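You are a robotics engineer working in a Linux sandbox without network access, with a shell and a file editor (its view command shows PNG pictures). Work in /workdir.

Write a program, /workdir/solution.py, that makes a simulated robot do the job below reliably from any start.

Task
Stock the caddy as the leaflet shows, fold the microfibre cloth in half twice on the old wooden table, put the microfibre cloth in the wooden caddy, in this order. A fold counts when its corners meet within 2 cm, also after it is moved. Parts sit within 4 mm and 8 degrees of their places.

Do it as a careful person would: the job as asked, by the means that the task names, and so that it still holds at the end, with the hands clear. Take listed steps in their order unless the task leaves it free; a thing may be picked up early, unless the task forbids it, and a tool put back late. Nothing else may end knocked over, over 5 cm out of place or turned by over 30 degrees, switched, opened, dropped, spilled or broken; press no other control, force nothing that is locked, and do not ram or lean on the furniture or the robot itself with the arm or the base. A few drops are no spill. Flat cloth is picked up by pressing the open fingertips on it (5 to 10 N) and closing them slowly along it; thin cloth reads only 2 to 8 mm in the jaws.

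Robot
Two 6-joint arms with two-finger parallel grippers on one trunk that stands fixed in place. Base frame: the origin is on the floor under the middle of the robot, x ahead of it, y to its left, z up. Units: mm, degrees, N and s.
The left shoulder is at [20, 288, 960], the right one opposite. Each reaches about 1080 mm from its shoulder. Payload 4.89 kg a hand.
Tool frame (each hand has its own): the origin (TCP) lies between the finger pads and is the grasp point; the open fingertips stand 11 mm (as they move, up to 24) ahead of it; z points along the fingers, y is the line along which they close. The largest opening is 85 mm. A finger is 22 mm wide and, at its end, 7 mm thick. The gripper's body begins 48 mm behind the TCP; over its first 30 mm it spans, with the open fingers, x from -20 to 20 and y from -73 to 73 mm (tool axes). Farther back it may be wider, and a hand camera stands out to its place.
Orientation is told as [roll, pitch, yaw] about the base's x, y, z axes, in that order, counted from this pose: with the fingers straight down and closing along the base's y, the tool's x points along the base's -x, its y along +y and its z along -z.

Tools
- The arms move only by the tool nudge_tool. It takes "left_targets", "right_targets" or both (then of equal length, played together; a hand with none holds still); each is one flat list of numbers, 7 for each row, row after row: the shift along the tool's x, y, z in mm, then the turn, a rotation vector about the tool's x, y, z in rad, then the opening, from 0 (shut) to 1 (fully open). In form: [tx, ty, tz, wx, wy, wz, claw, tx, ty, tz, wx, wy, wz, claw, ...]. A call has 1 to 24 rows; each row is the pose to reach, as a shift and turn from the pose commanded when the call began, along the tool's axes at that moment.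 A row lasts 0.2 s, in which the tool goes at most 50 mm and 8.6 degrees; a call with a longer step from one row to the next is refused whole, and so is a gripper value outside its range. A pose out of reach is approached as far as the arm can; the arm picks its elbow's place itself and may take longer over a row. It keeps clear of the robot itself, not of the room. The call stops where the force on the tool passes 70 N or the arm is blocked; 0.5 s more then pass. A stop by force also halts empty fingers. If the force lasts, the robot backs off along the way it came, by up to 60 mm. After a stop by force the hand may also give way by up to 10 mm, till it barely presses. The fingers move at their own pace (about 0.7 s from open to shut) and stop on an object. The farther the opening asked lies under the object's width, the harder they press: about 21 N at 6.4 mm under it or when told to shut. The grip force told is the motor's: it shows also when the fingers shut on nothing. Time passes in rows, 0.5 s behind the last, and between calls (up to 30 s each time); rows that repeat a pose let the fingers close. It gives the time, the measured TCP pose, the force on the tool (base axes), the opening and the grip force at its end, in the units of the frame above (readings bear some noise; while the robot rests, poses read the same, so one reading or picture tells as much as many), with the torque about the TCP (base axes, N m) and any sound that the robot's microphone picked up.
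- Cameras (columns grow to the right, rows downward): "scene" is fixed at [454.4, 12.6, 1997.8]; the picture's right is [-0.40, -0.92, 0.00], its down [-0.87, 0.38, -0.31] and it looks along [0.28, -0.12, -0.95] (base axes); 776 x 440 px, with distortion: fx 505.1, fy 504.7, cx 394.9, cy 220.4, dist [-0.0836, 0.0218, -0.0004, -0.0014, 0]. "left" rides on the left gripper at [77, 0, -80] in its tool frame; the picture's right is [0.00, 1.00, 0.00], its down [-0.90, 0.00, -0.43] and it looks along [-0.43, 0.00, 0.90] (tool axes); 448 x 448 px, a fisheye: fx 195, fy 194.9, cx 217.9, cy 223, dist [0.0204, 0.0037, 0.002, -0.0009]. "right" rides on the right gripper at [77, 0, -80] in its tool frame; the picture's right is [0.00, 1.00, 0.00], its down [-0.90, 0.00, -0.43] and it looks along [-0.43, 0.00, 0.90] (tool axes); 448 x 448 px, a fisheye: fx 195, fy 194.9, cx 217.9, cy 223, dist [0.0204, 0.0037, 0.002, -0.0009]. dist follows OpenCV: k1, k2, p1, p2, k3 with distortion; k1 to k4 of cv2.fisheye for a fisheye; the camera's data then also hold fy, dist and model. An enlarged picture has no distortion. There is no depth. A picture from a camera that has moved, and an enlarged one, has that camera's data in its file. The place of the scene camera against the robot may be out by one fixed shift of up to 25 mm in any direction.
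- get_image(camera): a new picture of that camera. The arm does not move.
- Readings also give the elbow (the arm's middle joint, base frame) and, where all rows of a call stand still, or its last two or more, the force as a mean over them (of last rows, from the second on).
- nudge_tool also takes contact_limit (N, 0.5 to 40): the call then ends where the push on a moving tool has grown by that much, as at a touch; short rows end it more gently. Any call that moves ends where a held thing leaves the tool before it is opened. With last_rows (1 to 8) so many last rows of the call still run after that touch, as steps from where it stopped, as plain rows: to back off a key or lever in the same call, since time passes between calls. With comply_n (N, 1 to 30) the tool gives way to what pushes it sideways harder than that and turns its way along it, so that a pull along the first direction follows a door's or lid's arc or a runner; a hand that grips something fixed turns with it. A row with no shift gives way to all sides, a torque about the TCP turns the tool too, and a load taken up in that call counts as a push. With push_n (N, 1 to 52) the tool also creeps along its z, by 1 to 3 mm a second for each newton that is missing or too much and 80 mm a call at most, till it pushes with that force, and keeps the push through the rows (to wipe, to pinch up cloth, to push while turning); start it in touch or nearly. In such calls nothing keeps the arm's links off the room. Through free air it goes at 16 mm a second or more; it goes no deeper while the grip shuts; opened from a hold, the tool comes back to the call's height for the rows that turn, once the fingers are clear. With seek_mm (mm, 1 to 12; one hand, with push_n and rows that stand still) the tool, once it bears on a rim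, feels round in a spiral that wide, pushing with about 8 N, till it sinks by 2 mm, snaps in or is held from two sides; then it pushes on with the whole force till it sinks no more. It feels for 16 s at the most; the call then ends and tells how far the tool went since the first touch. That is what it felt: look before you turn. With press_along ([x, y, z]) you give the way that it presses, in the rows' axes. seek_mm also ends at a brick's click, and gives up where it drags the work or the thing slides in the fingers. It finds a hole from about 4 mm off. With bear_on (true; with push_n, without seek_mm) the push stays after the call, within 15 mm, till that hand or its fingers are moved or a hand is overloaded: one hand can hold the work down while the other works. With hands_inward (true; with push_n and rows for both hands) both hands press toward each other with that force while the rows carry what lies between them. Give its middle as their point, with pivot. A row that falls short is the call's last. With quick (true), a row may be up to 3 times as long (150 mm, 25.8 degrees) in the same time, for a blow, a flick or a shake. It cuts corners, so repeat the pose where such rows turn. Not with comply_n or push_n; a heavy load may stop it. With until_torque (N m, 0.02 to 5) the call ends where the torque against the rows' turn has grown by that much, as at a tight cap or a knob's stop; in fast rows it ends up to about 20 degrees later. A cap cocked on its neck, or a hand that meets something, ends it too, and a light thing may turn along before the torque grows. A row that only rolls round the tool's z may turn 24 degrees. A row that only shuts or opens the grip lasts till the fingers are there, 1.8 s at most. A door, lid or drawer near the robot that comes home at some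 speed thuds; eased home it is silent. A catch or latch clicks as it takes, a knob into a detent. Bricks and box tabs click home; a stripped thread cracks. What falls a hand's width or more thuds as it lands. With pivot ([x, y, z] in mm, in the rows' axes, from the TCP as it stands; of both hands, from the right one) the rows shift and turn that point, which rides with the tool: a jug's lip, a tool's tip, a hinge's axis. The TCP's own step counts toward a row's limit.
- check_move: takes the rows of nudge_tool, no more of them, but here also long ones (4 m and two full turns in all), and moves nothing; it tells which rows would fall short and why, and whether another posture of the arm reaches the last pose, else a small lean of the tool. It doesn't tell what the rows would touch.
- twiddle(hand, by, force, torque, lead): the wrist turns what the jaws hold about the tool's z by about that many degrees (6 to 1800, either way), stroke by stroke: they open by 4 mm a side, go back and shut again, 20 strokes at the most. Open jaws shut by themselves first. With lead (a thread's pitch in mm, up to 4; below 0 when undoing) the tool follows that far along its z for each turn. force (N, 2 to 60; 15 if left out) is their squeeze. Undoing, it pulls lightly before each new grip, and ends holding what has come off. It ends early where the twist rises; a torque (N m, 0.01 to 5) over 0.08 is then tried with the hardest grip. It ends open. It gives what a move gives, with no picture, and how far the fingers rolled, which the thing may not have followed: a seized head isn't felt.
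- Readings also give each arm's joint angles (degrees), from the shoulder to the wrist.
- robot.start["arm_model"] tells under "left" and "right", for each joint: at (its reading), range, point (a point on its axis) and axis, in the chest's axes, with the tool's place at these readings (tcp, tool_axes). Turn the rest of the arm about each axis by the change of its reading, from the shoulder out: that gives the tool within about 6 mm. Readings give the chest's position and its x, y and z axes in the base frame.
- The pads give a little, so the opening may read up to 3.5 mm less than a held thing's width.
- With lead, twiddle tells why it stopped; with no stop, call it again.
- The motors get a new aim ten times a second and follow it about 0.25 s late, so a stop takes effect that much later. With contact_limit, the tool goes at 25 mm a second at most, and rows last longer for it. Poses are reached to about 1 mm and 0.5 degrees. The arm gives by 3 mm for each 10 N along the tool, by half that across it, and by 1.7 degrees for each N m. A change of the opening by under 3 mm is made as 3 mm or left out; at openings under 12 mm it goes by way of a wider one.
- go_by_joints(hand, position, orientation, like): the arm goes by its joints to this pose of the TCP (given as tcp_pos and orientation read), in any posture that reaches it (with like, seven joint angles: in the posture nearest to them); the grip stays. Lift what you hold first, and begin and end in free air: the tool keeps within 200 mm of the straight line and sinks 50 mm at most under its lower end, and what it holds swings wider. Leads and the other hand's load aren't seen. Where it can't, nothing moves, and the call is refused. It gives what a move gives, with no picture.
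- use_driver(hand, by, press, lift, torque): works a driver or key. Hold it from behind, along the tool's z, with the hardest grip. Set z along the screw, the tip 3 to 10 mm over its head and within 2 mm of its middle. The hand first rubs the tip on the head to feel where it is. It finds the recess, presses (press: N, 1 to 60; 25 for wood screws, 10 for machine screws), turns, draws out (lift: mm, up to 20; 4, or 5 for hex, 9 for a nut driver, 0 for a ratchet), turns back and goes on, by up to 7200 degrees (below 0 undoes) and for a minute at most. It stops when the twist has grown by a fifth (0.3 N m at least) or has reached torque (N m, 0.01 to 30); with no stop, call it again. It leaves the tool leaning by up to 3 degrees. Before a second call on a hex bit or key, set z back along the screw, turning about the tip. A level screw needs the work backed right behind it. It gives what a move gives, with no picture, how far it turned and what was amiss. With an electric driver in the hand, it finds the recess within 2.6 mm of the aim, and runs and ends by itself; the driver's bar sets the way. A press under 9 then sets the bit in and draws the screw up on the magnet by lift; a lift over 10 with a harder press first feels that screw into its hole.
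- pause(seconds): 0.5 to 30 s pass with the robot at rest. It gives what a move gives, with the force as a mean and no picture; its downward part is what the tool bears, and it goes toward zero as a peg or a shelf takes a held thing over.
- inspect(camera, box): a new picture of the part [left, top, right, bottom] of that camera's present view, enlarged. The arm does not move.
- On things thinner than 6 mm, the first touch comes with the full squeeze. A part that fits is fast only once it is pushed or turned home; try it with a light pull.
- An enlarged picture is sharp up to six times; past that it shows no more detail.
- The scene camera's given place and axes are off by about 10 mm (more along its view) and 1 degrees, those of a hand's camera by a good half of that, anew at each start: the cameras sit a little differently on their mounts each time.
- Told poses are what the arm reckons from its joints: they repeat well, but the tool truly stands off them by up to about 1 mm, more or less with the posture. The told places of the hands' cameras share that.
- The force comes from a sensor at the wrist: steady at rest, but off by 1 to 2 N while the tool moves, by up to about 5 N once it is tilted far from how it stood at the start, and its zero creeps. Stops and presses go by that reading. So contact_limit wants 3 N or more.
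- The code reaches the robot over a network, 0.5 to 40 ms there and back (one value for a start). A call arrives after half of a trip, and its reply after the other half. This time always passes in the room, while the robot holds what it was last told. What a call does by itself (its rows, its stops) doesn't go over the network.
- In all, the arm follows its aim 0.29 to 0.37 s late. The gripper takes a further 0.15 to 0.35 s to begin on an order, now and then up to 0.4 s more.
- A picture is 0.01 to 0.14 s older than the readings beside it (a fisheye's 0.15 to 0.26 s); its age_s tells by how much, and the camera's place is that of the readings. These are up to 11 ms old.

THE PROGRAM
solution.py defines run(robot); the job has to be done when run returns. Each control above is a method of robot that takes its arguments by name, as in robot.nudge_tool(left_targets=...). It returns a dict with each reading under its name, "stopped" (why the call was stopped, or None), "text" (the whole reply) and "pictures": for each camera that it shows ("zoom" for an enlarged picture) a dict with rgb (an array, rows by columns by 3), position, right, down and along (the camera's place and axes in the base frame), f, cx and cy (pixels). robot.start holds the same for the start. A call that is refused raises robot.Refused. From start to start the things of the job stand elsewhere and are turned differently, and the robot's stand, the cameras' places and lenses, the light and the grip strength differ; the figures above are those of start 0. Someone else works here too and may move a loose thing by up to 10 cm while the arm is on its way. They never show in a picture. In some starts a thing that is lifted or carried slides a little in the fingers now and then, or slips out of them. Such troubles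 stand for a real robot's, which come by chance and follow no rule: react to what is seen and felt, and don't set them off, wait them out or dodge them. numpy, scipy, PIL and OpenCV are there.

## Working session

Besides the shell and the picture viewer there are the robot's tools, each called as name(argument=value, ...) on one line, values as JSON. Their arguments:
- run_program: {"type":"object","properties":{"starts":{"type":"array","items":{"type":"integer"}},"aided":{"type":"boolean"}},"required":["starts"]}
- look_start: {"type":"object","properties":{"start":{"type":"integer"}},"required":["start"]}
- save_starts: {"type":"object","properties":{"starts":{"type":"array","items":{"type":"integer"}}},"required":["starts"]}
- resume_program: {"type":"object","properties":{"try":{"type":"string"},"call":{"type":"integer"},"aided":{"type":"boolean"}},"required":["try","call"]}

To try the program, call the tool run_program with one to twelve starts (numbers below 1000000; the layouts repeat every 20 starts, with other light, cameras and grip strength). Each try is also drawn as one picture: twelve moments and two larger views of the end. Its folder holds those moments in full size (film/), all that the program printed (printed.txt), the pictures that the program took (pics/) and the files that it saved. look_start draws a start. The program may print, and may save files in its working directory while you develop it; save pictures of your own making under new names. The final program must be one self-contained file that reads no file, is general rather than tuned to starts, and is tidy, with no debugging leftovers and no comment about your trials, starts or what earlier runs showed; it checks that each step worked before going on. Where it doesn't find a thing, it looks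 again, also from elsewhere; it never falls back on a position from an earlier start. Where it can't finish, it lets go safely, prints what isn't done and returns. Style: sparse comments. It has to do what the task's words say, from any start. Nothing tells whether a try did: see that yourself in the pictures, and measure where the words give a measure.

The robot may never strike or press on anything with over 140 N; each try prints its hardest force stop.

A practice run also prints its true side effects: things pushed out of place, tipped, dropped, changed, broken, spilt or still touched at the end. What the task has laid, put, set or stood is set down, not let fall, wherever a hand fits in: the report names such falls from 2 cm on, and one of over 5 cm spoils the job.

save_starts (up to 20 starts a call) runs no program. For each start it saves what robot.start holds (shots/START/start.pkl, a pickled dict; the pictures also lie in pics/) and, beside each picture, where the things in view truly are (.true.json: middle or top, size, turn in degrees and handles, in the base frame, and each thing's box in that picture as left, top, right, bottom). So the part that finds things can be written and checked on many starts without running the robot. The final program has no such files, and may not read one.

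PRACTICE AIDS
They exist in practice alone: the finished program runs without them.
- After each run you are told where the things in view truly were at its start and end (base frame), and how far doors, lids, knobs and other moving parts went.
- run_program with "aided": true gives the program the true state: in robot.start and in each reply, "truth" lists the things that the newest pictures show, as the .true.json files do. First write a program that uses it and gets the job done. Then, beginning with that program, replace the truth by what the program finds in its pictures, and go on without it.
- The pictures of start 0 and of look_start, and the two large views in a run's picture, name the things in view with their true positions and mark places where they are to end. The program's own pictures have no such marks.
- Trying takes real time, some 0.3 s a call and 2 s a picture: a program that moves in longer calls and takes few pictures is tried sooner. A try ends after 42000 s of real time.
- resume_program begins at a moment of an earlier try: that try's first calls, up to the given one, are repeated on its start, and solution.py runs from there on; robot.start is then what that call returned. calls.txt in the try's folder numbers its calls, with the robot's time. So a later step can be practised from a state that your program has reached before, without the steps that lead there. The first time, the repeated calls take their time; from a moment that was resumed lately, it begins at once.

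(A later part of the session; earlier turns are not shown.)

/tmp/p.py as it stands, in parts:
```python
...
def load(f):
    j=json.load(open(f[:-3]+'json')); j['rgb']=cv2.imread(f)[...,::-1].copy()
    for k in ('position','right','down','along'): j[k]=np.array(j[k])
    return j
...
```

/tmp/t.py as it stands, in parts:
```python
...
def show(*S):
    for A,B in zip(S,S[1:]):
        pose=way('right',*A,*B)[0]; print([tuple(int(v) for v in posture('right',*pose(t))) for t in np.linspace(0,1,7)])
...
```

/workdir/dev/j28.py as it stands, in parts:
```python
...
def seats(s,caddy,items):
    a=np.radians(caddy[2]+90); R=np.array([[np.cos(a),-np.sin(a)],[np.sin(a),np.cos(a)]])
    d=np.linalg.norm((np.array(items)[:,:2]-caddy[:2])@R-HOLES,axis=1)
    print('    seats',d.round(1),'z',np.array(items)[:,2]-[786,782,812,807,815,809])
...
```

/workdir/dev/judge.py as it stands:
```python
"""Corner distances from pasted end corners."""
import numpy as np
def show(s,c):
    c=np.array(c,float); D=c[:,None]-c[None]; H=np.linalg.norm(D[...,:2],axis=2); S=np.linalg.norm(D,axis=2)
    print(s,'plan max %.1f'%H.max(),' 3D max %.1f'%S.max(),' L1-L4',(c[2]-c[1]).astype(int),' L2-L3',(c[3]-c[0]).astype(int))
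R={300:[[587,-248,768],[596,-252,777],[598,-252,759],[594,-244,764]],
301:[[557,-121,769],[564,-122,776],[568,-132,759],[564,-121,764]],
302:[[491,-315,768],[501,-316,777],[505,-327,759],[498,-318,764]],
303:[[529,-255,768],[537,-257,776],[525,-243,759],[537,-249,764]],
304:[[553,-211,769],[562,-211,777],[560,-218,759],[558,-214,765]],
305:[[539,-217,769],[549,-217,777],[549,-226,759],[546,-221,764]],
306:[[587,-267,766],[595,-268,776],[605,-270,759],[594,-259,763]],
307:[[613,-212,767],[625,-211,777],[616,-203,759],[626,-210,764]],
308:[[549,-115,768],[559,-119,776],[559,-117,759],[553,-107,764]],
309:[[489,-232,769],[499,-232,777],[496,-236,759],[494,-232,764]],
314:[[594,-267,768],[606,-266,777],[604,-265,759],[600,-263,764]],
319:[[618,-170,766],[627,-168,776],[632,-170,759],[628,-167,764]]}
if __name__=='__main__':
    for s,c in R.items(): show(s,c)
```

```bash
cd /workdir && cat > dev/j61.py <<'E'
import numpy as np
exec(open('/workdir/dev/j28.py').read().split("\nR={")[0])
R={530:([647,-142,-94],[[764,-208,786],[773,-93,782],[722,-147,812],[710,-223,807],[784,-151,815],[720,-71,809]],[[505,-203,770],[516,-207,777],[511,-203,759],[508,-200,764]]),
531:([634,-137,-91],[[753,-199,786],[757,-83,782],[710,-140,812],[700,-215,807],[772,-140,815],[705,-64,809]],[[495,-206,769],[508,-207,777],[503,-205,759],[502,-207,765]]),
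532:([648,-145,-90],[[769,-203,786],[771,-88,782],[724,-145,812],[717,-221,807],[786,-144,815],[716,-70,809]],[[512,-211,769],[524,-218,777],[518,-216,759],[516,-214,764]]),
533:([653,-132,-90],[[773,-190,786],[775,-75,782],[729,-132,812],[722,-209,807],[791,-131,815],[721,-55,809]],[[512,-206,768],[525,-203,777],[524,-204,759],[521,-209,764]]),
534:([731,-183,-88],[[854,-237,786],[852,-121,782],[808,-181,812],[804,-256,807],[869,-176,815],[797,-105,809]],[[596,-262,767],[607,-263,777],[610,-263,759],[604,-258,764]]),
535:([641,-94,-90],[[762,-151,786],[764,-36,782],[718,-94,812],[711,-170,807],[779,-93,815],[710,-18,809]],[[505,-170,768],[515,-167,777],[516,-166,759],[512,-167,764]]),
536:([661,-150,-94],[[776,-216,786],[787,-100,782],[738,-155,812],[724,-230,807],[798,-159,815],[735,-78,809]],[[516,-210,767],[529,-212,776],[531,-215,759],[526,-212,764]]),
537:([696,-102,-90],[[815,-160,786],[818,-44,782],[772,-102,812],[765,-178,807],[833,-102,815],[764,-27,809]],[[558,-177,768],[569,-174,777],[571,-175,759],[568,-180,764]]),
538:([766,-142,-88],[[889,-195,786],[887,-80,782],[843,-140,812],[838,-216,807],[903,-136,815],[833,-63,809]],[[631,-218,766],[644,-223,777],[645,-220,759],[641,-218,763]]),
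539:([762,-96,-91],[[880,-158,786],[885,-42,782],[839,-98,812],[829,-175,807],[900,-99,815],[833,-23,809]],[[619,-174,767],[631,-171,776],[633,-170,759],[629,-174,764]]),
542:([630,-247,-91],[[750,-307,786],[752,-191,782],[705,-248,812],[698,-324,807],[767,-249,815],[699,-173,809]],[[486,-309,768],[503,-310,777],[496,-305,759],[492,-314,764]]),
547:([747,-131,-88],[[869,-187,786],[869,-70,782],[824,-129,812],[819,-206,807],[885,-127,815],[814,-53,809]],[[607,-212,767],[620,-211,777],[621,-208,759],[616,-210,764]])}
if __name__=='__main__':
    for s,(c,i,k) in R.items(): show(s,k); seats(s,np.array(c,float),i)
E
python dev/j61.py; for s in 535 538 539; do echo $s; ls runs/061_start$s; grep -v "nudge_tool$\|get_image$\|inspect$\|pause$" runs/061_start$s/calls.txt | head; done
```

```text
530 plan max 11.7  3D max 19.1  L1-L4 [ -5   4 -18]  L2-L3 [ 3  3 -6]
    seats [1.4 0.4 0.9 0.6 0.8 1.1] z [0 0 0 0 0 0]
531 plan max 13.0  3D max 18.8  L1-L4 [ -5   2 -18]  L2-L3 [ 7 -1 -4]
    seats [1.9 1.9 1.7 1.8 1.6 1.9] z [0 0 0 0 0 0]
532 plan max 13.9  3D max 19.1  L1-L4 [ -6   2 -18]  L2-L3 [ 4 -3 -5]
    seats [1.  1.4 0.  0.  0.  1.4] z [0 0 0 0 0 0]
533 plan max 13.3  3D max 18.1  L1-L4 [ -1  -1 -18]  L2-L3 [ 9 -3 -4]
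    seats [0.  1.  0.  1.  0.  1.4] z [0 0 0 0 0 0]
534 plan max 14.0  3D max 18.2  L1-L4 [  3   0 -18]  L2-L3 [ 8  4 -3]
    seats [1.1 1.1 1.2 1.5 1.2 0.5] z [0 0 0 0 0 0]
535 plan max 11.7  3D max 18.1  L1-L4 [  1   1 -18]  L2-L3 [ 7  3 -4]
    seats [1.4 1.  1.  1.  0.  0. ] z [0 0 0 0 0 0]
536 plan max 15.8  3D max 17.7  L1-L4 [  2  -3 -17]  L2-L3 [10 -2 -3]
    seats [0.7 0.7 1.2 0.8 0.8 1. ] z [0 0 0 0 0 0]
537 plan max 13.2  3D max 18.1  L1-L4 [  2  -1 -18]  L2-L3 [10 -3 -4]
    seats [1.  0.  0.  0.  1.4 1.4] z [0 0 0 0 0 0]
538 plan max 14.1  3D max 18.3  L1-L4 [  1   3 -18]  L2-L3 [10  0 -3]
    seats [1.3 1.1 1.2 0.6 0.9 0.9] z [0 0 0 0 0 0]
539 plan max 14.6  3D max 17.1  L1-L4 [  2   1 -17]  L2-L3 [10  0 -3]
    seats [2.1 1.9 1.2 1.9 1.6 1.9] z [0 0 0 0 0 0]
542 plan max 17.0  3D max 19.9  L1-L4 [ -7   5 -18]  L2-L3 [ 6 -5 -4]
    seats [1.  1.  1.  0.4 1.2 1.5] z [0 0 0 0 0 0]
547 plan max 14.6  3D max 18.3  L1-L4 [  1   3 -18]  L2-L3 [ 9  2 -3]
    seats [2.2 2.4 1.2 1.5 1.8 0.8] z [0 0 0 0 0 0]
535
calls.txt
film
film.png
pics
printed.txt
solution.py
538
calls.txt
film
film.png
pics
printed.txt
solution.py
539
calls.txt
film
film.png
pics
printed.txt
solution.py
```

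```bash
cd /workdir && sed -n 1,420p solution.py | sed -n 95,420p | head -0; cat dev/stock.py dev/bench.py
```

```text
NOISE = np.array([[0.8, 2, 0.8], [0.012, 0.035, 0.012]])


def in_hand(kind, pitch, depth):
    """An item in the tool's frame, gripped at an angle to its axis with the fingertips that far past it."""
    R = tool(0, pitch)
    p = kind.hold[0] * UP - (tips(kind.hold[1]) - depth) * R[:, 2]
    return Thing(kind, -p @ R, UP @ R)


def best_pose(held, thing, gap, points, dislike, least=2.5):
    """The hand's best pose for having the held item where the thing is: score, position and rotation."""
    best = -100.0, None, None
    shut, lowest = held.kind.hold[1], thing.cloud()[:, 2].min()
    for angle in np.arange(0, 360, 7.5):
        R = thing.frame @ turn(angle) @ held.frame.T
        p = thing.foot - R @ held.foot
        if R[2, 2] > -0.46 or abs(R[2, 1]) > 0.3:
            continue
        if not all(reachable('right', q, R) for q in (p, at(p, ABOVE_ALL + max(underhang(R, shut), p[2] - lowest)))):
            continue
        room, cost = 16.0, dislike(p, R) + 15 * abs(R[2, 1])
        for lift, width in ((0, shut + gap), (0, shut), (25, shut + gap), (55, shut + gap), (90, shut + gap)):
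            if room - cost > best[0]:
                room = min(room, clearance(p + lift * UP, R, width, points))
        if room > least and room - cost > best[0]:
            best = room - cost, p, R
    return best


class Stocker:
    """Puts the items in their holes with the right hand."""

    def __init__(self, bench):
        self.bench, self.body = bench, bench.body
        self.held = self.bias = None
        self.failed = []

    def pose(self):
        return self.body.pos('right'), self.body.rot('right')

    def carried(self):
        return [self.held.moved(*self.pose())] if self.held else []

    def move(self, *stops, **options):
        """Moves through the stops and tells whether it got there; a lost item ends the attempt."""
        stopped = self.body.go(*({'right': stop} for stop in stops), **options)
        lost = 'left the tool' in (stopped or '')
        if self.held and (lost or self.body.width('right') < 0.4 * self.held.kind.hold[1]):
            self.held = None
            raise Retry('it slipped from the fingers')
        return not stopped

    def travel(self, p, R, claw=None):
        """Goes toward the place above a pose; with an item, low and slowly, and a part of a long way at a time."""
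        bench, start = self.bench, self.pose()
        shape = hand_cloud(max(self.body.width('right'), 85 * (claw or 0)))
        points, ground = bench.obstacles(), lambda P: np.full(P.shape[:-1], ABOVE_ALL - LIFT)
        if self.held:
            shape = np.vstack([shape, self.held.cloud()])
            points, ground = np.vstack([points, bench.caddy.cloud()]), bench.caddy.ground
        for margin in (8, 4, 0) if self.held else (24, 12, 8, 4, 0):
            stops = route(start, (p, R), shape, points, ground, margin, bench.edge + 40)
            if stops:
                break
        else:
            raise Retry('no clear way')
        note('travel', margin, len(stops), np.array([s[0] for s in stops[::6] + stops[-1:]]).round().astype(int).tolist())
        if self.held:
            self.move(*self.first_leg(stops), hold=2, contact_limit=5)
        elif margin < 24:
            self.move(*[(*stop, claw) for stop in stops], step=12, hold=2)
        else:
            self.move(*[(*stop, claw) for stop in stops], hold=2)

    def first_leg(self, stops):
        """The stops up to the next look. An item that has slid down must be seen before it meets higher ground."""
        ground = [self.bench.caddy.ground(self.held.moved(*stop).cloud()).max() for stop in stops]
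        steps = [i for i in range(4, min(len(stops), 24)) if ground[i] > ground[i - 1]]
        return stops[:min(steps, default=18 if len(stops) > 24 else 24)]

    def goals(self, kind):
        """Where an item may be put: in its hole, else stood or laid in the compartment to be gripped anew."""
        caddy = self.bench.caddy
        back = -caddy.frame[:, 0]
        lying = caddy.point(-55, 0, FLOOR + kind.hold[1] / 2) - back * kind.parts[-1][1] / 2
        return [caddy.seated(kind), Thing(kind, caddy.point(-65, 0, FLOOR)), Thing(kind, lying, back)]

    def plan_placing(self, held, goal, now):
        bench, kind = self.bench, held.kind
        rim = at(goal.foot, RIM) + kind.hole[2] * ring(12)

        def dislike(p, R):
            seen = self.body.view_from(p + (RIM + 7 - FLOOR) * UP, R, kind.hold[1]).sees(rim, bench.things(kind))
            return 8 * (1 - seen.mean()) + 0.02 * way('right', p, now, p, R)[2]

        return best_pose(held, goal, 8, np.vstack([bench.obstacles(kind), bench.caddy.cloud()]), dislike,
                         -1 if self.held else 2.5)

    def plan_grip(self, thing):
        """The best grip of an item: how it will lie in the hand, the hand's pose, its opening and the goal it suits."""
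        kind, now = thing.kind, self.pose()[1]
        points = np.vstack([self.bench.obstacles(kind), self.bench.caddy.cloud()])

        def dislike(p, R):
            again = sum(np.linalg.norm(rotvec(R.T @ other)) < 0.6 for other in self.failed)
            return 8 * again + 0.02 * way('right', p, now, p, R)[2]

        if thing.stands:
            grips = [(pitch, 10, max(0.35 * pitch, -0.2 * pitch)) for pitch in (0, -12, 12, -24, 24, -34, 34)]
        else:
            grips = [(side * pitch, depth, -0.6 * depth) for side in (-1, 1) for depth in (10, 5, 1)
                     for pitch in (30, 38, 45, 52, 60, 75, 90, 105, 120, 135, 150)]
        best = -np.inf, None
        for gap, least in ((16, 2.5), (8, 0.5)):
            for pitch, depth, cost in grips:
                held = in_hand(kind, pitch, depth)
                score, p, R = best_pose(held, thing, gap, points, dislike, least)
                for i, goal in enumerate(self.goals(kind)):
                    further = np.linalg.norm(goal.middle - thing.middle) > 25 or goal.axis @ thing.axis < 0.9
                    if p is not None and further and score - cost - 25 * i + 16 > best[0]:
                        placing, q, _ = self.plan_placing(held, goal, R)
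                        if q is not None and score - cost - 25 * i + placing > best[0]:
                            best = score - cost - 25 * i + placing, (held, p, R, (kind.hold[1] + gap) / 85, i)
            note('plan', gap, best[0], best[1] and (best[1][4], round(np.degrees(np.arccos(min(1, -best[1][2][2, 2]))))))
            if best[1]:
                return best[1]
        raise Retry('no grip within reach')

    def search(self, kind, near):
        """Looks for an item from more and more places."""
        bench, views = self.bench, []
        bench.forget(kind)
        x, y = np.clip(near[:2], [540, -420], [800, 100])
        for eye, yaw in (((x - 50, y, 1090), 0), ((x, y - 110, 1090), 70), ((x, y + 110, 1090), -70),
                         ((560, -400, 1130), 0), ((820, -380, 1120), 0), ((700, 130, 1150), 0),
                         ((690, -150, 1170), 120)):
            views.append(self.body.look_from(eye, tool(yaw)))
            bench.follow_caddy(views[-1])
            if len(views) > 1 and bench.locate(views[-3:], kind, (x, y), 450, 0.34, False):
                return bench.follow_things(views[-1], kind)
        raise Retry('it is nowhere to be seen')

    def sight(self, kind):
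        """Looks at an item from close by; tells whether all is where it was thought to be."""
        bench, view = self.bench, self.body.look()
        thing, places = bench.loose[kind], bench.places()
        bench.follow_caddy(view)
        seen = any(bench.locate([view], kind, thing.middle, span, least, thing.stands)
                   for span, least in ((15, 0.22), (130, 0.33)))
        if not seen or kind in bench.filled:
            raise Retry('it is not where it was')
        bench.follow_things(view, kind)
        return not bench.changed(places)

    def approach(self, kind):
        """Brings the open hand just over an item; returns the pose to grip it in and the goal that this is good for."""
        bench = self.bench
        for _ in range(5):
            held, p, R, claw, goal = self.plan_grip(bench.loose[kind])
            self.travel(p, R, claw)
            over = bench.loose[kind].cloud()[:, 2].max() + 8 + tips(85 * claw)
            if self.sight(kind) and self.move((at(p, over),), contact_limit=4) and self.sight(kind):
                p = p + at(bench.loose[kind].middle - held.moved(p, R).middle, 0)
                self.move((at(p, over),), hold=1)
                return p, goal
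            self.rise()
        raise Retry('it does not keep still')

    def pick(self, kind):
        """Grips an item; returns which goal it is to go to."""
        bench, body = self.bench, self.body
        p, goal = self.approach(kind)
        if not self.move((p,), contact_limit=4) and body.pos('right')[2] > p[2] + 4:
            raise Retry('the fingers met something')
        body.still({'right': [0] * 4})
        note('grip', body.width('right'), body.read['right_finger_force'], body.read['right_contact_force'])
        if abs(body.width('right') - kind.hold[1] + 2) > 6:
            raise Retry('the grip missed')
        thing = bench.loose.pop(kind)
        p, R = self.pose()
        seen = thing.moved(-p @ R, R.T)
        self.held, self.bias = Thing(kind, seen.foot * [1, 0, 1], seen.axis * [1, 0, 1]), np.zeros((2, 3))
        if thing.stands:
            change, rating = self.look_at_held()
            note('reference', rating, change[0], np.degrees(change[1]))
            if rating > 0.35 and np.linalg.norm(change[0]) < 6:
                self.bias = change
        if bench.caddy.ground(thing.middle) == RIM:
            self.move((p + 45 * UP,), step=10)
        return goal

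    def look_at_held(self):
        """How far the held item's foot and axis seem to have moved in the fingers, and a rating."""
        held, thing = self.held, self.carried()[0]
        view = self.body.look(np.vstack([thing.cloud(), thing.foot - 55 * thing.axis]))
        before = Thing(held.kind, *[held.foot, held.axis] + self.bias)
        now, rating = held_thing(view, before, [self.bench.caddy, *self.bench.things()])
        return np.array([now.foot - before.foot, now.axis - before.axis]), rating

    def aim(self, goal):
        """Looks at the caddy and at the held item; returns the hand's pose that brings the item to its goal."""
        bench, kind = self.bench, self.held.kind
        view = self.body.look()
        found = bench.follow_caddy(view, self.carried())
        bench.follow_things(view, held=self.carried())
        foot = self.carried()[0].foot
        if foot[2] > RIM + 12 or bench.caddy.ground(foot) < RIM:
            change, rating = self.look_at_held()
            slid, swung = (change - np.clip(change, -NOISE, NOISE)) * (rating > 0.35)
            self.held = Thing(kind, self.held.foot + slid, self.held.axis + swung)
            note('held', rating, change[0], np.degrees(change[1]), thing=self.carried()[0])
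        return found, *self.plan_placing(self.held, self.goals(kind)[goal], self.pose()[1])[1:]

    def place(self, goal):
        """Brings the held item to its goal and lets go of it there."""
        bench, body, kind = self.bench, self.body, self.held.kind
        found, (_, p, R) = False, self.plan_placing(self.held, self.goals(kind)[goal], self.pose()[1])
        for _ in range(18):
            here = self.pose()[0]
            if p is None and goal == 2:
                raise Retry('there is no room for the hand')
            if p is None:
                goal += 1
            elif max(way('right', *self.pose(), at(p, here[2]), R)[1:]) > 9:
                self.travel(p, R)
            elif not found:
                self.move((at(here, min(here[2] + 30, p[2] + 130)),), step=10, hold=2)
            elif self.lower(p, R, goal == 0):
                break
            found, p, R = self.aim(goal)
        else:
            raise Retry('it would not go in')
        thing, self.held = self.carried()[0], None
        self.set_down()
        if goal == 0 and thing.foot[2] < FLOOR + 5:
            bench.filled.append(kind)
        else:
            view = body.look()
            bench.follow_caddy(view, [thing])
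            bench.locate([view], kind, thing.middle, 15, 0.22, thing.stands)

    def lower(self, p, R, hole):
        """Lowers the held item till it touches; tells whether it is down."""
        body = self.body
        self.move((at(p, body.pos('right')[2]), R), hold=2)
        self.move((p - 6 * UP,), contact_limit=4)
        note('lower', body.pos('right')[2] - p[2], body.read['right_contact_force'])
        if hole and 8 < body.pos('right')[2] - p[2] < 34:
            self.move((p - 2 * UP,), step=2, contact_limit=10)
            note('again', body.pos('right') - p, body.read['right_contact_force'])
        if hole and 17 < body.pos('right')[2] - p[2] < 34:
            body.still({'right': [0, 0]}, push_n=8, seek_mm=5, press_along=(-UP @ R).tolist())
            note('seek', body.pos('right') - p, body.read['right_contact_force'])
        if body.pos('right')[2] < p[2] + 17:
            return True
        self.move((body.pos('right') + 25 * UP,), step=10, hold=2)
        return False

    def rise(self):
        p, R = self.pose()
        self.move((at(p, max(p[2], ABOVE_ALL + underhang(R, 0))),), step=25)

    def set_down(self):
        """Lowers what the hand still holds till it bears on something, lets go and rises."""
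        if self.held:
            self.held = None
            self.move((self.body.pos('right') - 200 * UP,), contact_limit=4)
        self.body.still({'right': [min(1, (self.body.width('right') + 10) / 85)] * 5})
        self.rise()

    def check(self):
        """Looks at the stocked caddy from two sides and sees to any item that isn't in its hole."""
        bench, deck = self.bench, self.bench.caddy.point(100, 0, 1060)
        views = []
        for offset, yaw, pitch in (([-130, -60, 0], 20, -20), ([-20, -130, 0], 85, -20)):
            views.append(self.body.look_from(deck + offset, tool(yaw, pitch)))
            bench.follow_caddy(views[-1])
        for kind in KINDS:
            if not bench.locate(views, kind, bench.caddy.seated(kind).foot, 10, 0.2):
                bench.forget(kind)
            self.stock(kind)

    def stock(self, kind):
        bench, trouble, self.failed = self.bench, None, []
        near = bench.caddy.top + [0, -200, 0]
        for _ in range(8):
            try:
                if kind not in bench.loose and kind not in bench.filled:
                    self.search(kind, near)
                if kind in bench.filled:
                    return
                self.place(self.pick(kind))
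            except Retry as error:
                note('RETRY', kind.name, error)
                trouble, near = error, self.body.pos('right')
                self.failed.append(self.pose()[1])
                self.set_down()
                bench.forget(kind)
        raise Failed(trouble)


class Bench:
    """What stands where on the table, kept up to date from the pictures."""

    def __init__(self, body):
        self.body = body
        self.loose, self.filled = {}, []
        self.caddy = self.leaflet = self.edge = None

    def things(self, but=None):
        return [t for t in [*self.loose.values(), *map(self.caddy.seated, self.filled)] if t.kind is not but]

    def obstacles(self, but=None):
        return np.vstack([self.leaflet] + [t.cloud() for t in self.things(but)])

    def places(self):
        return {None: self.caddy.top, **{t.kind: t.middle for t in self.things()}}

    def changed(self, places):
        return any(kind not in places or np.linalg.norm(p - places[kind]) > 7 for kind, p in self.places().items())

    def survey(self):
        """Finds the caddy, learns from it how the camera truly sits, and then finds the rest."""
        body = self.body
        body.go({'left': PARK})
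        for eye in ((690, -250, 1170), (640, -90, 1170), (760, -300, 1150), (600, -200, 1120)):
            body.fix = np.zeros(6)
            views = [body.look_from(eye, tool())]
            pose, rating = find_caddy(views[0], eye, 300, loose=True)
            if rating < 0.4:
                continue
            for dx, dy, z, yaw, pitch in ((60, -170, 1050, 0, 0), (40, -80, 1070, 80, 0), (-10, -40, 1040, 140, -15),
                                          (40, 60, 1040, -80, 0), (-90, 100, 1110, 10, -25)):
                views.append(body.look_from((pose[0] + dx, pose[1] + dy, z), tool(yaw, pitch)))
            poses = [find_caddy(view, pose, 30, height=pose[3], loose=True)[0] for view in views]
            body.fix, pose, agree = calibrate(views, poses)
            self.caddy = Caddy(pose)
            foot, yaw, seen = find_leaflet([views[0], views[-1]], at(pose, TABLE))
            self.leaflet = leaflet_cloud(foot, yaw)
            self.edge, sharp = find_edge(views, self.caddy)
            note('survey', body.fix / MOUNT, pose, agree, seen, sharp)
            if agree > 0.7 and abs(pose[3] - RIM) < 4 and seen > 0.25 and sharp > 0.35:
                for kind in KINDS:
                    self.locate(views, kind, at(pose, 0) + [60, -120, 0], 380, 0.2)
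                return
        raise Failed('the caddy, the leaflet and the table could not be made out')

    def locate(self, views, kind, near, span, least, stood=True):
        """Looks for an item within span of a point, in any posture, and notes where it is."""
        others, seat = [self.caddy, *self.things(kind)], self.caddy.seated(kind)
        steps = np.arange(-span, span + 1, 5)
        spots = grid(near[0] + steps, near[1] + steps, [0]).reshape(-1, 3)
        spots = spots[spots[:, 0] > self.edge]
        spots[:, 2] = self.caddy.ground(spots)
        marks = spots[:, None] + grid([-12, 0, 12], [-12, 0, 12], [12, 35]).reshape(-1, 3)
        hint = np.mean([(view.shows(kind.parts[0][3], marks) * view.inside(view.project(marks))).max(1)
                        for view in views], 0)
        spots = spots[(hint > 0.3) | (apart(spots, near) < 20)]
        guesses = [(spots[apart(spots, seat.foot) > 7], UP), (seat.foot[None], UP)]
        thing, rating = best_thing(views, kind, guesses, others)
        if rating < (least if stood else 0.65):
            guesses = fallen(kind, spots[np.round(spots[:, :2].sum(1) / 5) % 2 == 0], self.caddy.ground)
            other, better = best_thing(views, kind, guesses, others, keep=40)
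            note('fallen', better)
            if better > max(rating + 0.05, 0.3):
                thing, rating = other, better
        note('locate', kind.name, len(views), span, rating, thing=thing)
        if rating < least:
            return False
        self.forget(kind)
        if thing.stands and apart(thing.foot, seat.foot) < 7:
            self.filled.append(kind)
        else:
            self.loose[kind] = thing
        return True

    def forget(self, kind):
        self.loose.pop(kind, None)
        self.filled = [other for other in self.filled if other is not kind]

    def follow_caddy(self, view, held=()):
        """Finds the caddy anew, in case it was moved; tells whether the picture shows it."""
        things = [*self.loose.values(), *held]
        pose, rating = fit_caddy(view, self.caddy.pose, self.filled, [*self.things(), *held])
        least = 0.6
        if rating < 0.8:
            other = find_caddy(view, pose, 130, self.filled, things, pose[3])[0]
            other, better = fit_caddy(view, other, self.filled, things + [*map(Caddy(other).seated, self.filled)])
            if better > max(rating + 0.12, 0.66):
                pose, rating = other, better
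            elif apart(other, pose) < 2 and apart(pose, self.caddy.pose) < 2:
                least = 0.45
        note('caddy', rating, caddy=pose)
        if rating > least:
            self.caddy = Caddy(pose)
        return rating > least

    def follow_things(self, view, but=None, held=()):
        """Looks for the loose items near the hand that are no longer where they were."""
        for kind, thing in list(self.loose.items()):
            others = [self.caddy, *self.things(kind), *held]
            spine = thing.foot + np.outer([0.1, 0.5, 0.9], thing.axis) * thing.length
            if kind is not but and np.linalg.norm(thing.middle - view.eye) < 380 and view.sees(spine, others).all():
                match = colour_match([view], kind, thing.foot[None], thing.axis, others)[0]
                if match * edge_match(view, thing, others) < 0.2:
                    self.locate([view], kind, thing.middle, 130, 0.42)
```

```bash
cd /workdir && cat dev/sh.py; python - <<'E'
import glob,json,os
for s in (530,535,538,539):
    out=[]
    for f in sorted(glob.glob(f'runs/061_start{s}/pics/*.json')):
        j=json.load(open(f)); b=os.path.basename(f)[:-5]
        p=j.get('position')
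        if p and ('right' in b or 'zoom' in b): out.append('%s%s(%d,%d,%d)'%(b[:3],'z' if 'zoom' in b else '',*p))
    print(s,' '.join(out),'\n')
E
```

```text
"""python dev/sh.py RUN cols width n1 n2 ... -> pics/m.png"""
import cv2,numpy as np,glob,sys
run,cols,w=sys.argv[1],int(sys.argv[2]),int(sys.argv[3]); ims=[]
for n in sys.argv[4:]:
    for f in glob.glob(f'/workdir/runs/{run}/pics/{int(n):03d}_*.png')[:1]:
        im=cv2.resize(cv2.imread(f),(w,w),interpolation=cv2.INTER_AREA); cv2.putText(im,f.split('/')[-1][:-4],(4,18),0,.6,(0,255,255),2); ims.append(im)
while len(ims)%cols: ims.append(ims[0]*0)
cv2.imwrite('/workdir/pics/m.png',np.vstack([np.hstack(ims[i:i+cols]) for i in range(0,len(ims),cols)]))
530 000(519,-409,1164) 003(690,-249,1169) 006(708,-311,1050) 008(688,-221,1070) 011(636,-182,1039) 015(690,-82,1040) 018(558,-40,1109) 022(422,-370,982) 024(421,-370,914) 029z(423,-369,884) 032(463,-281,932) 033z(463,-281,932) 036(599,-241,934) 037z(599,-241,934) 040(686,-219,933) 041z(686,-219,933) 050(516,-321,988) 052(515,-319,908) 057z(516,-320,882) 060(552,-284,931) 061z(552,-284,931) 065(696,-105,932) 066z(696,-105,932) 073(849,-285,974) 076(849,-285,952) 080z(848,-285,902) 083(731,-169,951) 084z(731,-169,950) 086(627,-147,951) 087z(627,-147,951) 095(672,-329,993) 097(672,-329,962) 101z(671,-328,895) 104(642,-311,944) 105z(642,-311,944) 107(643,-262,945) 108z(643,-262,945) 115(752,-384,991) 117(752,-383,977) 122z(754,-382,942) 124(756,-227,993) 125z(756,-227,993) 128(717,-190,992) 129z(717,-190,992) 135(626,-375,993) 138(627,-376,967) 142z(627,-375,895) 145(590,-288,944) 146z(590,-288,944) 149(616,-72,945) 150z(616,-72,945) 153(665,-16,945) 154z(665,-16,945) 161(617,-209,1060) 164(724,-279,1060) 166(614,128,1162) 172(494,127,860) 185(608,151,1161) 191(644,48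,864) 197z(538,37,1055) 210(556,175,1165) 215(628,44,865) 221z(536,45,1055) 223(417,-256,1054) 227(492,-260,966) 229(536,-264,924) 232(623,-269,878) 239(591,-138,1165) 

535 000(422,-254,1143) 004(690,-250,1170) 006(687,-262,1050) 009(667,-173,1069) 011(618,-133,1039) 015(668,-32,1040) 018(537,7,1109) 022(737,-392,979) 025(737,-392,913) 030z(737,-391,883) 033(855,-285,933) 034z(855,-285,933) 037(809,-213,933) 038z(809,-213,933) 046(599,-319,988) 048(599,-317,908) 053z(598,-316,881) 060(541,-236,1090) 062(591,-346,1090) 065(588,-307,981) 067(589,-307,908) 072z(590,-306,882) 078(549,-230,1089) 081(598,-341,1090) 085(591,-151,980) 087(590,-150,907) 092(541,-227,1089) 094(590,-337,1090) 097(484,-329,981) 099(484,-328,908) 104z(485,-328,881) 106(536,-279,931) 107z(536,-279,931) 110(600,-215,929) 111z(600,-215,929) 113(707,-91,931) 114z(707,-91,931) 121(669,-298,989) 124(669,-298,969) 128z(670,-296,918) 130(659,-273,969) 131z(659,-273,969) 134(655,-141,969) 135z(655,-141,969) 142(770,-186,990) 144(769,-187,960) 148z(769,-187,896) 151(757,-214,945) 152z(757,-214,945) 154(649,-218,946) 155z(649,-218,946) 162(848,-322,990) 164(848,-322,977) 168z(847,-320,942) 171(757,-184,992) 172z(757,-184,992) 174(717,-141,992) 175z(717,-141,992) 181(579,-332,991) 184(578,-332,967) 188z(579,-332,894) 190(571,-237,944) 191z(571,-237,944) 195(607,-13,944) 196z(607,-13,944) 198(648,27,945) 199z(648,27,945) 207(611,-155,1059) 209(720,-226,1060) 211(598,165,1160) 217(461,190,858) 230(606,151,1160) 235(644,47,864) 241z(539,37,1054) 254(556,175,1164) 259(636,48,866) 265z(539,47,1055) 267(397,-225,1052) 271(475,-224,963) 273(518,-225,922) 276(608,-223,876) 283(585,-96,1165) 

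538 000(518,-410,1174) 004(690,-250,1169) 006(826,-308,1049) 009(808,-219,1070) 011(759,-177,1039) 015(806,-76,1039) 018(677,-37,1109) 022(466,-350,982) 025(466,-350,914) 030z(468,-349,884) 033(544,-308,932) 034z(544,-308,932) 037(643,-224,909) 038z(643,-224,909) 041(712,-225,932) 042z(712,-225,932) 045(817,-224,934) 046z(817,-224,934) 054(717,-263,1004) 056(717,-263,922) 061z(719,-262,896) 064(723,-258,921) 065z(723,-258,922) 071(719,-295,1090) 073(770,-405,1089) 076(822,-362,965) 078(823,-361,889) 083z(821,-361,863) 086(867,-246,913) 087z(867,-246,913) 089(888,-172,914) 090z(888,-172,913) 099(685,-378,994) 101(684,-379,969) 106z(686,-376,919) 109(790,-343,969) 110z(790,-343,969) 112(844,-214,968) 113z(844,-215,968) 120(834,-396,992) 122(835,-396,962) 127z(833,-395,896) 130(778,-309,945) 131z(778,-309,945) 133(780,-261,946) 134z(780,-261,946) 141(473,-274,977) 143(473,-273,960) 147z(480,-274,925) 150(509,-248,975) 151z(509,-248,975) 153(645,-160,951) 154z(645,-160,951) 157(710,-142,975) 158z(710,-142,975) 159(710,-142,975) 160z(710,-142,975) 162(637,-180,974) 163z(637,-180,974) 168(636,-180,984) 171(620,-191,979) 173(620,-192,964) 177z(621,-192,930) 179(713,-140,974) 180z(713,-140,974) 183(824,-183,993) 184z(824,-183,993) 190(586,-397,995) 192(585,-398,967) 197z(584,-397,896) 199(671,-285,946) 200z(671,-285,946) 204(732,-66,947) 205z(732,-66,947) 207(771,-13,947) 208z(771,-14,947) 216(738,-200,1059) 218(849,-268,1060) 220(685,98,1151) 226(526,135,860) 239(645,143,1158) 245(693,51,863) 250z(590,39,1056) 263(585,154,1163) 268(682,46,866) 274z(590,45,1056) 276(549,-274,1054) 280(626,-271,965) 282(671,-270,926) 285(758,-267,879) 292(712,-142,1163) 

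539 000(505,-324,1174) 003(690,-249,1169) 006(817,-262,1049) 008(796,-172,1070) 011(746,-134,1040) 015(798,-32,1039) 018(666,8,1108) 021(552,-293,985) 023(553,-291,914) 028z(553,-290,884) 031(697,-222,933) 032z(697,-222,933) 035(807,-139,949) 036z(807,-139,949) 044(915,-389,947) 049(750,-385,1089) 051(799,-498,1089) 054(896,-375,966) 056(896,-375,890) 061z(896,-374,863) 068(750,-303,1089) 070(800,-413,1090) 073(771,-321,997) 075(772,-321,922) 080z(772,-321,895) 083(767,-249,944) 084z(767,-249,945) 088(788,-83,946) 089z(788,-83,946) 091(885,12,947) 092z(885,12,947) 102(1013,-302,1018) 104(1012,-303,994) 109z(1010,-302,942) 112(969,-163,991) 113z(969,-163,991) 115(861,-123,992) 116z(861,-123,992) 123(935,-388,992) 125(935,-388,961) 130z(935,-387,895) 134(769,-268,944) 135z(769,-268,944) 137(768,-222,947) 138z(768,-222,947) 146(838,-307,976) 148(839,-307,959) 153z(839,-306,924) 155(858,-188,975) 156z(858,-188,975) 158(812,-137,974) 159z(812,-137,974) 166(684,-354,993) 168(684,-354,968) 173z(685,-353,895) 175(678,-224,944) 176z(678,-224,944) 180(728,-23,944) 181z(728,-23,944) 183(779,30,944) 184z(779,30,944) 192(732,-161,1059) 194(841,-231,1059) 196(671,130,1149) 198(661,178,1140) 208(646,172,1143) 214(545,295,859) 227(671,128,1152) 232(745,47,864) 238z(637,37,1055) 251(612,136,1161) 256(728,48,865) 263z(638,46,1054) 265(529,-221,1055) 269(603,-222,964) 271(647,-223,925) 274(735,-226,878) 281(707,-98,1165) 
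```

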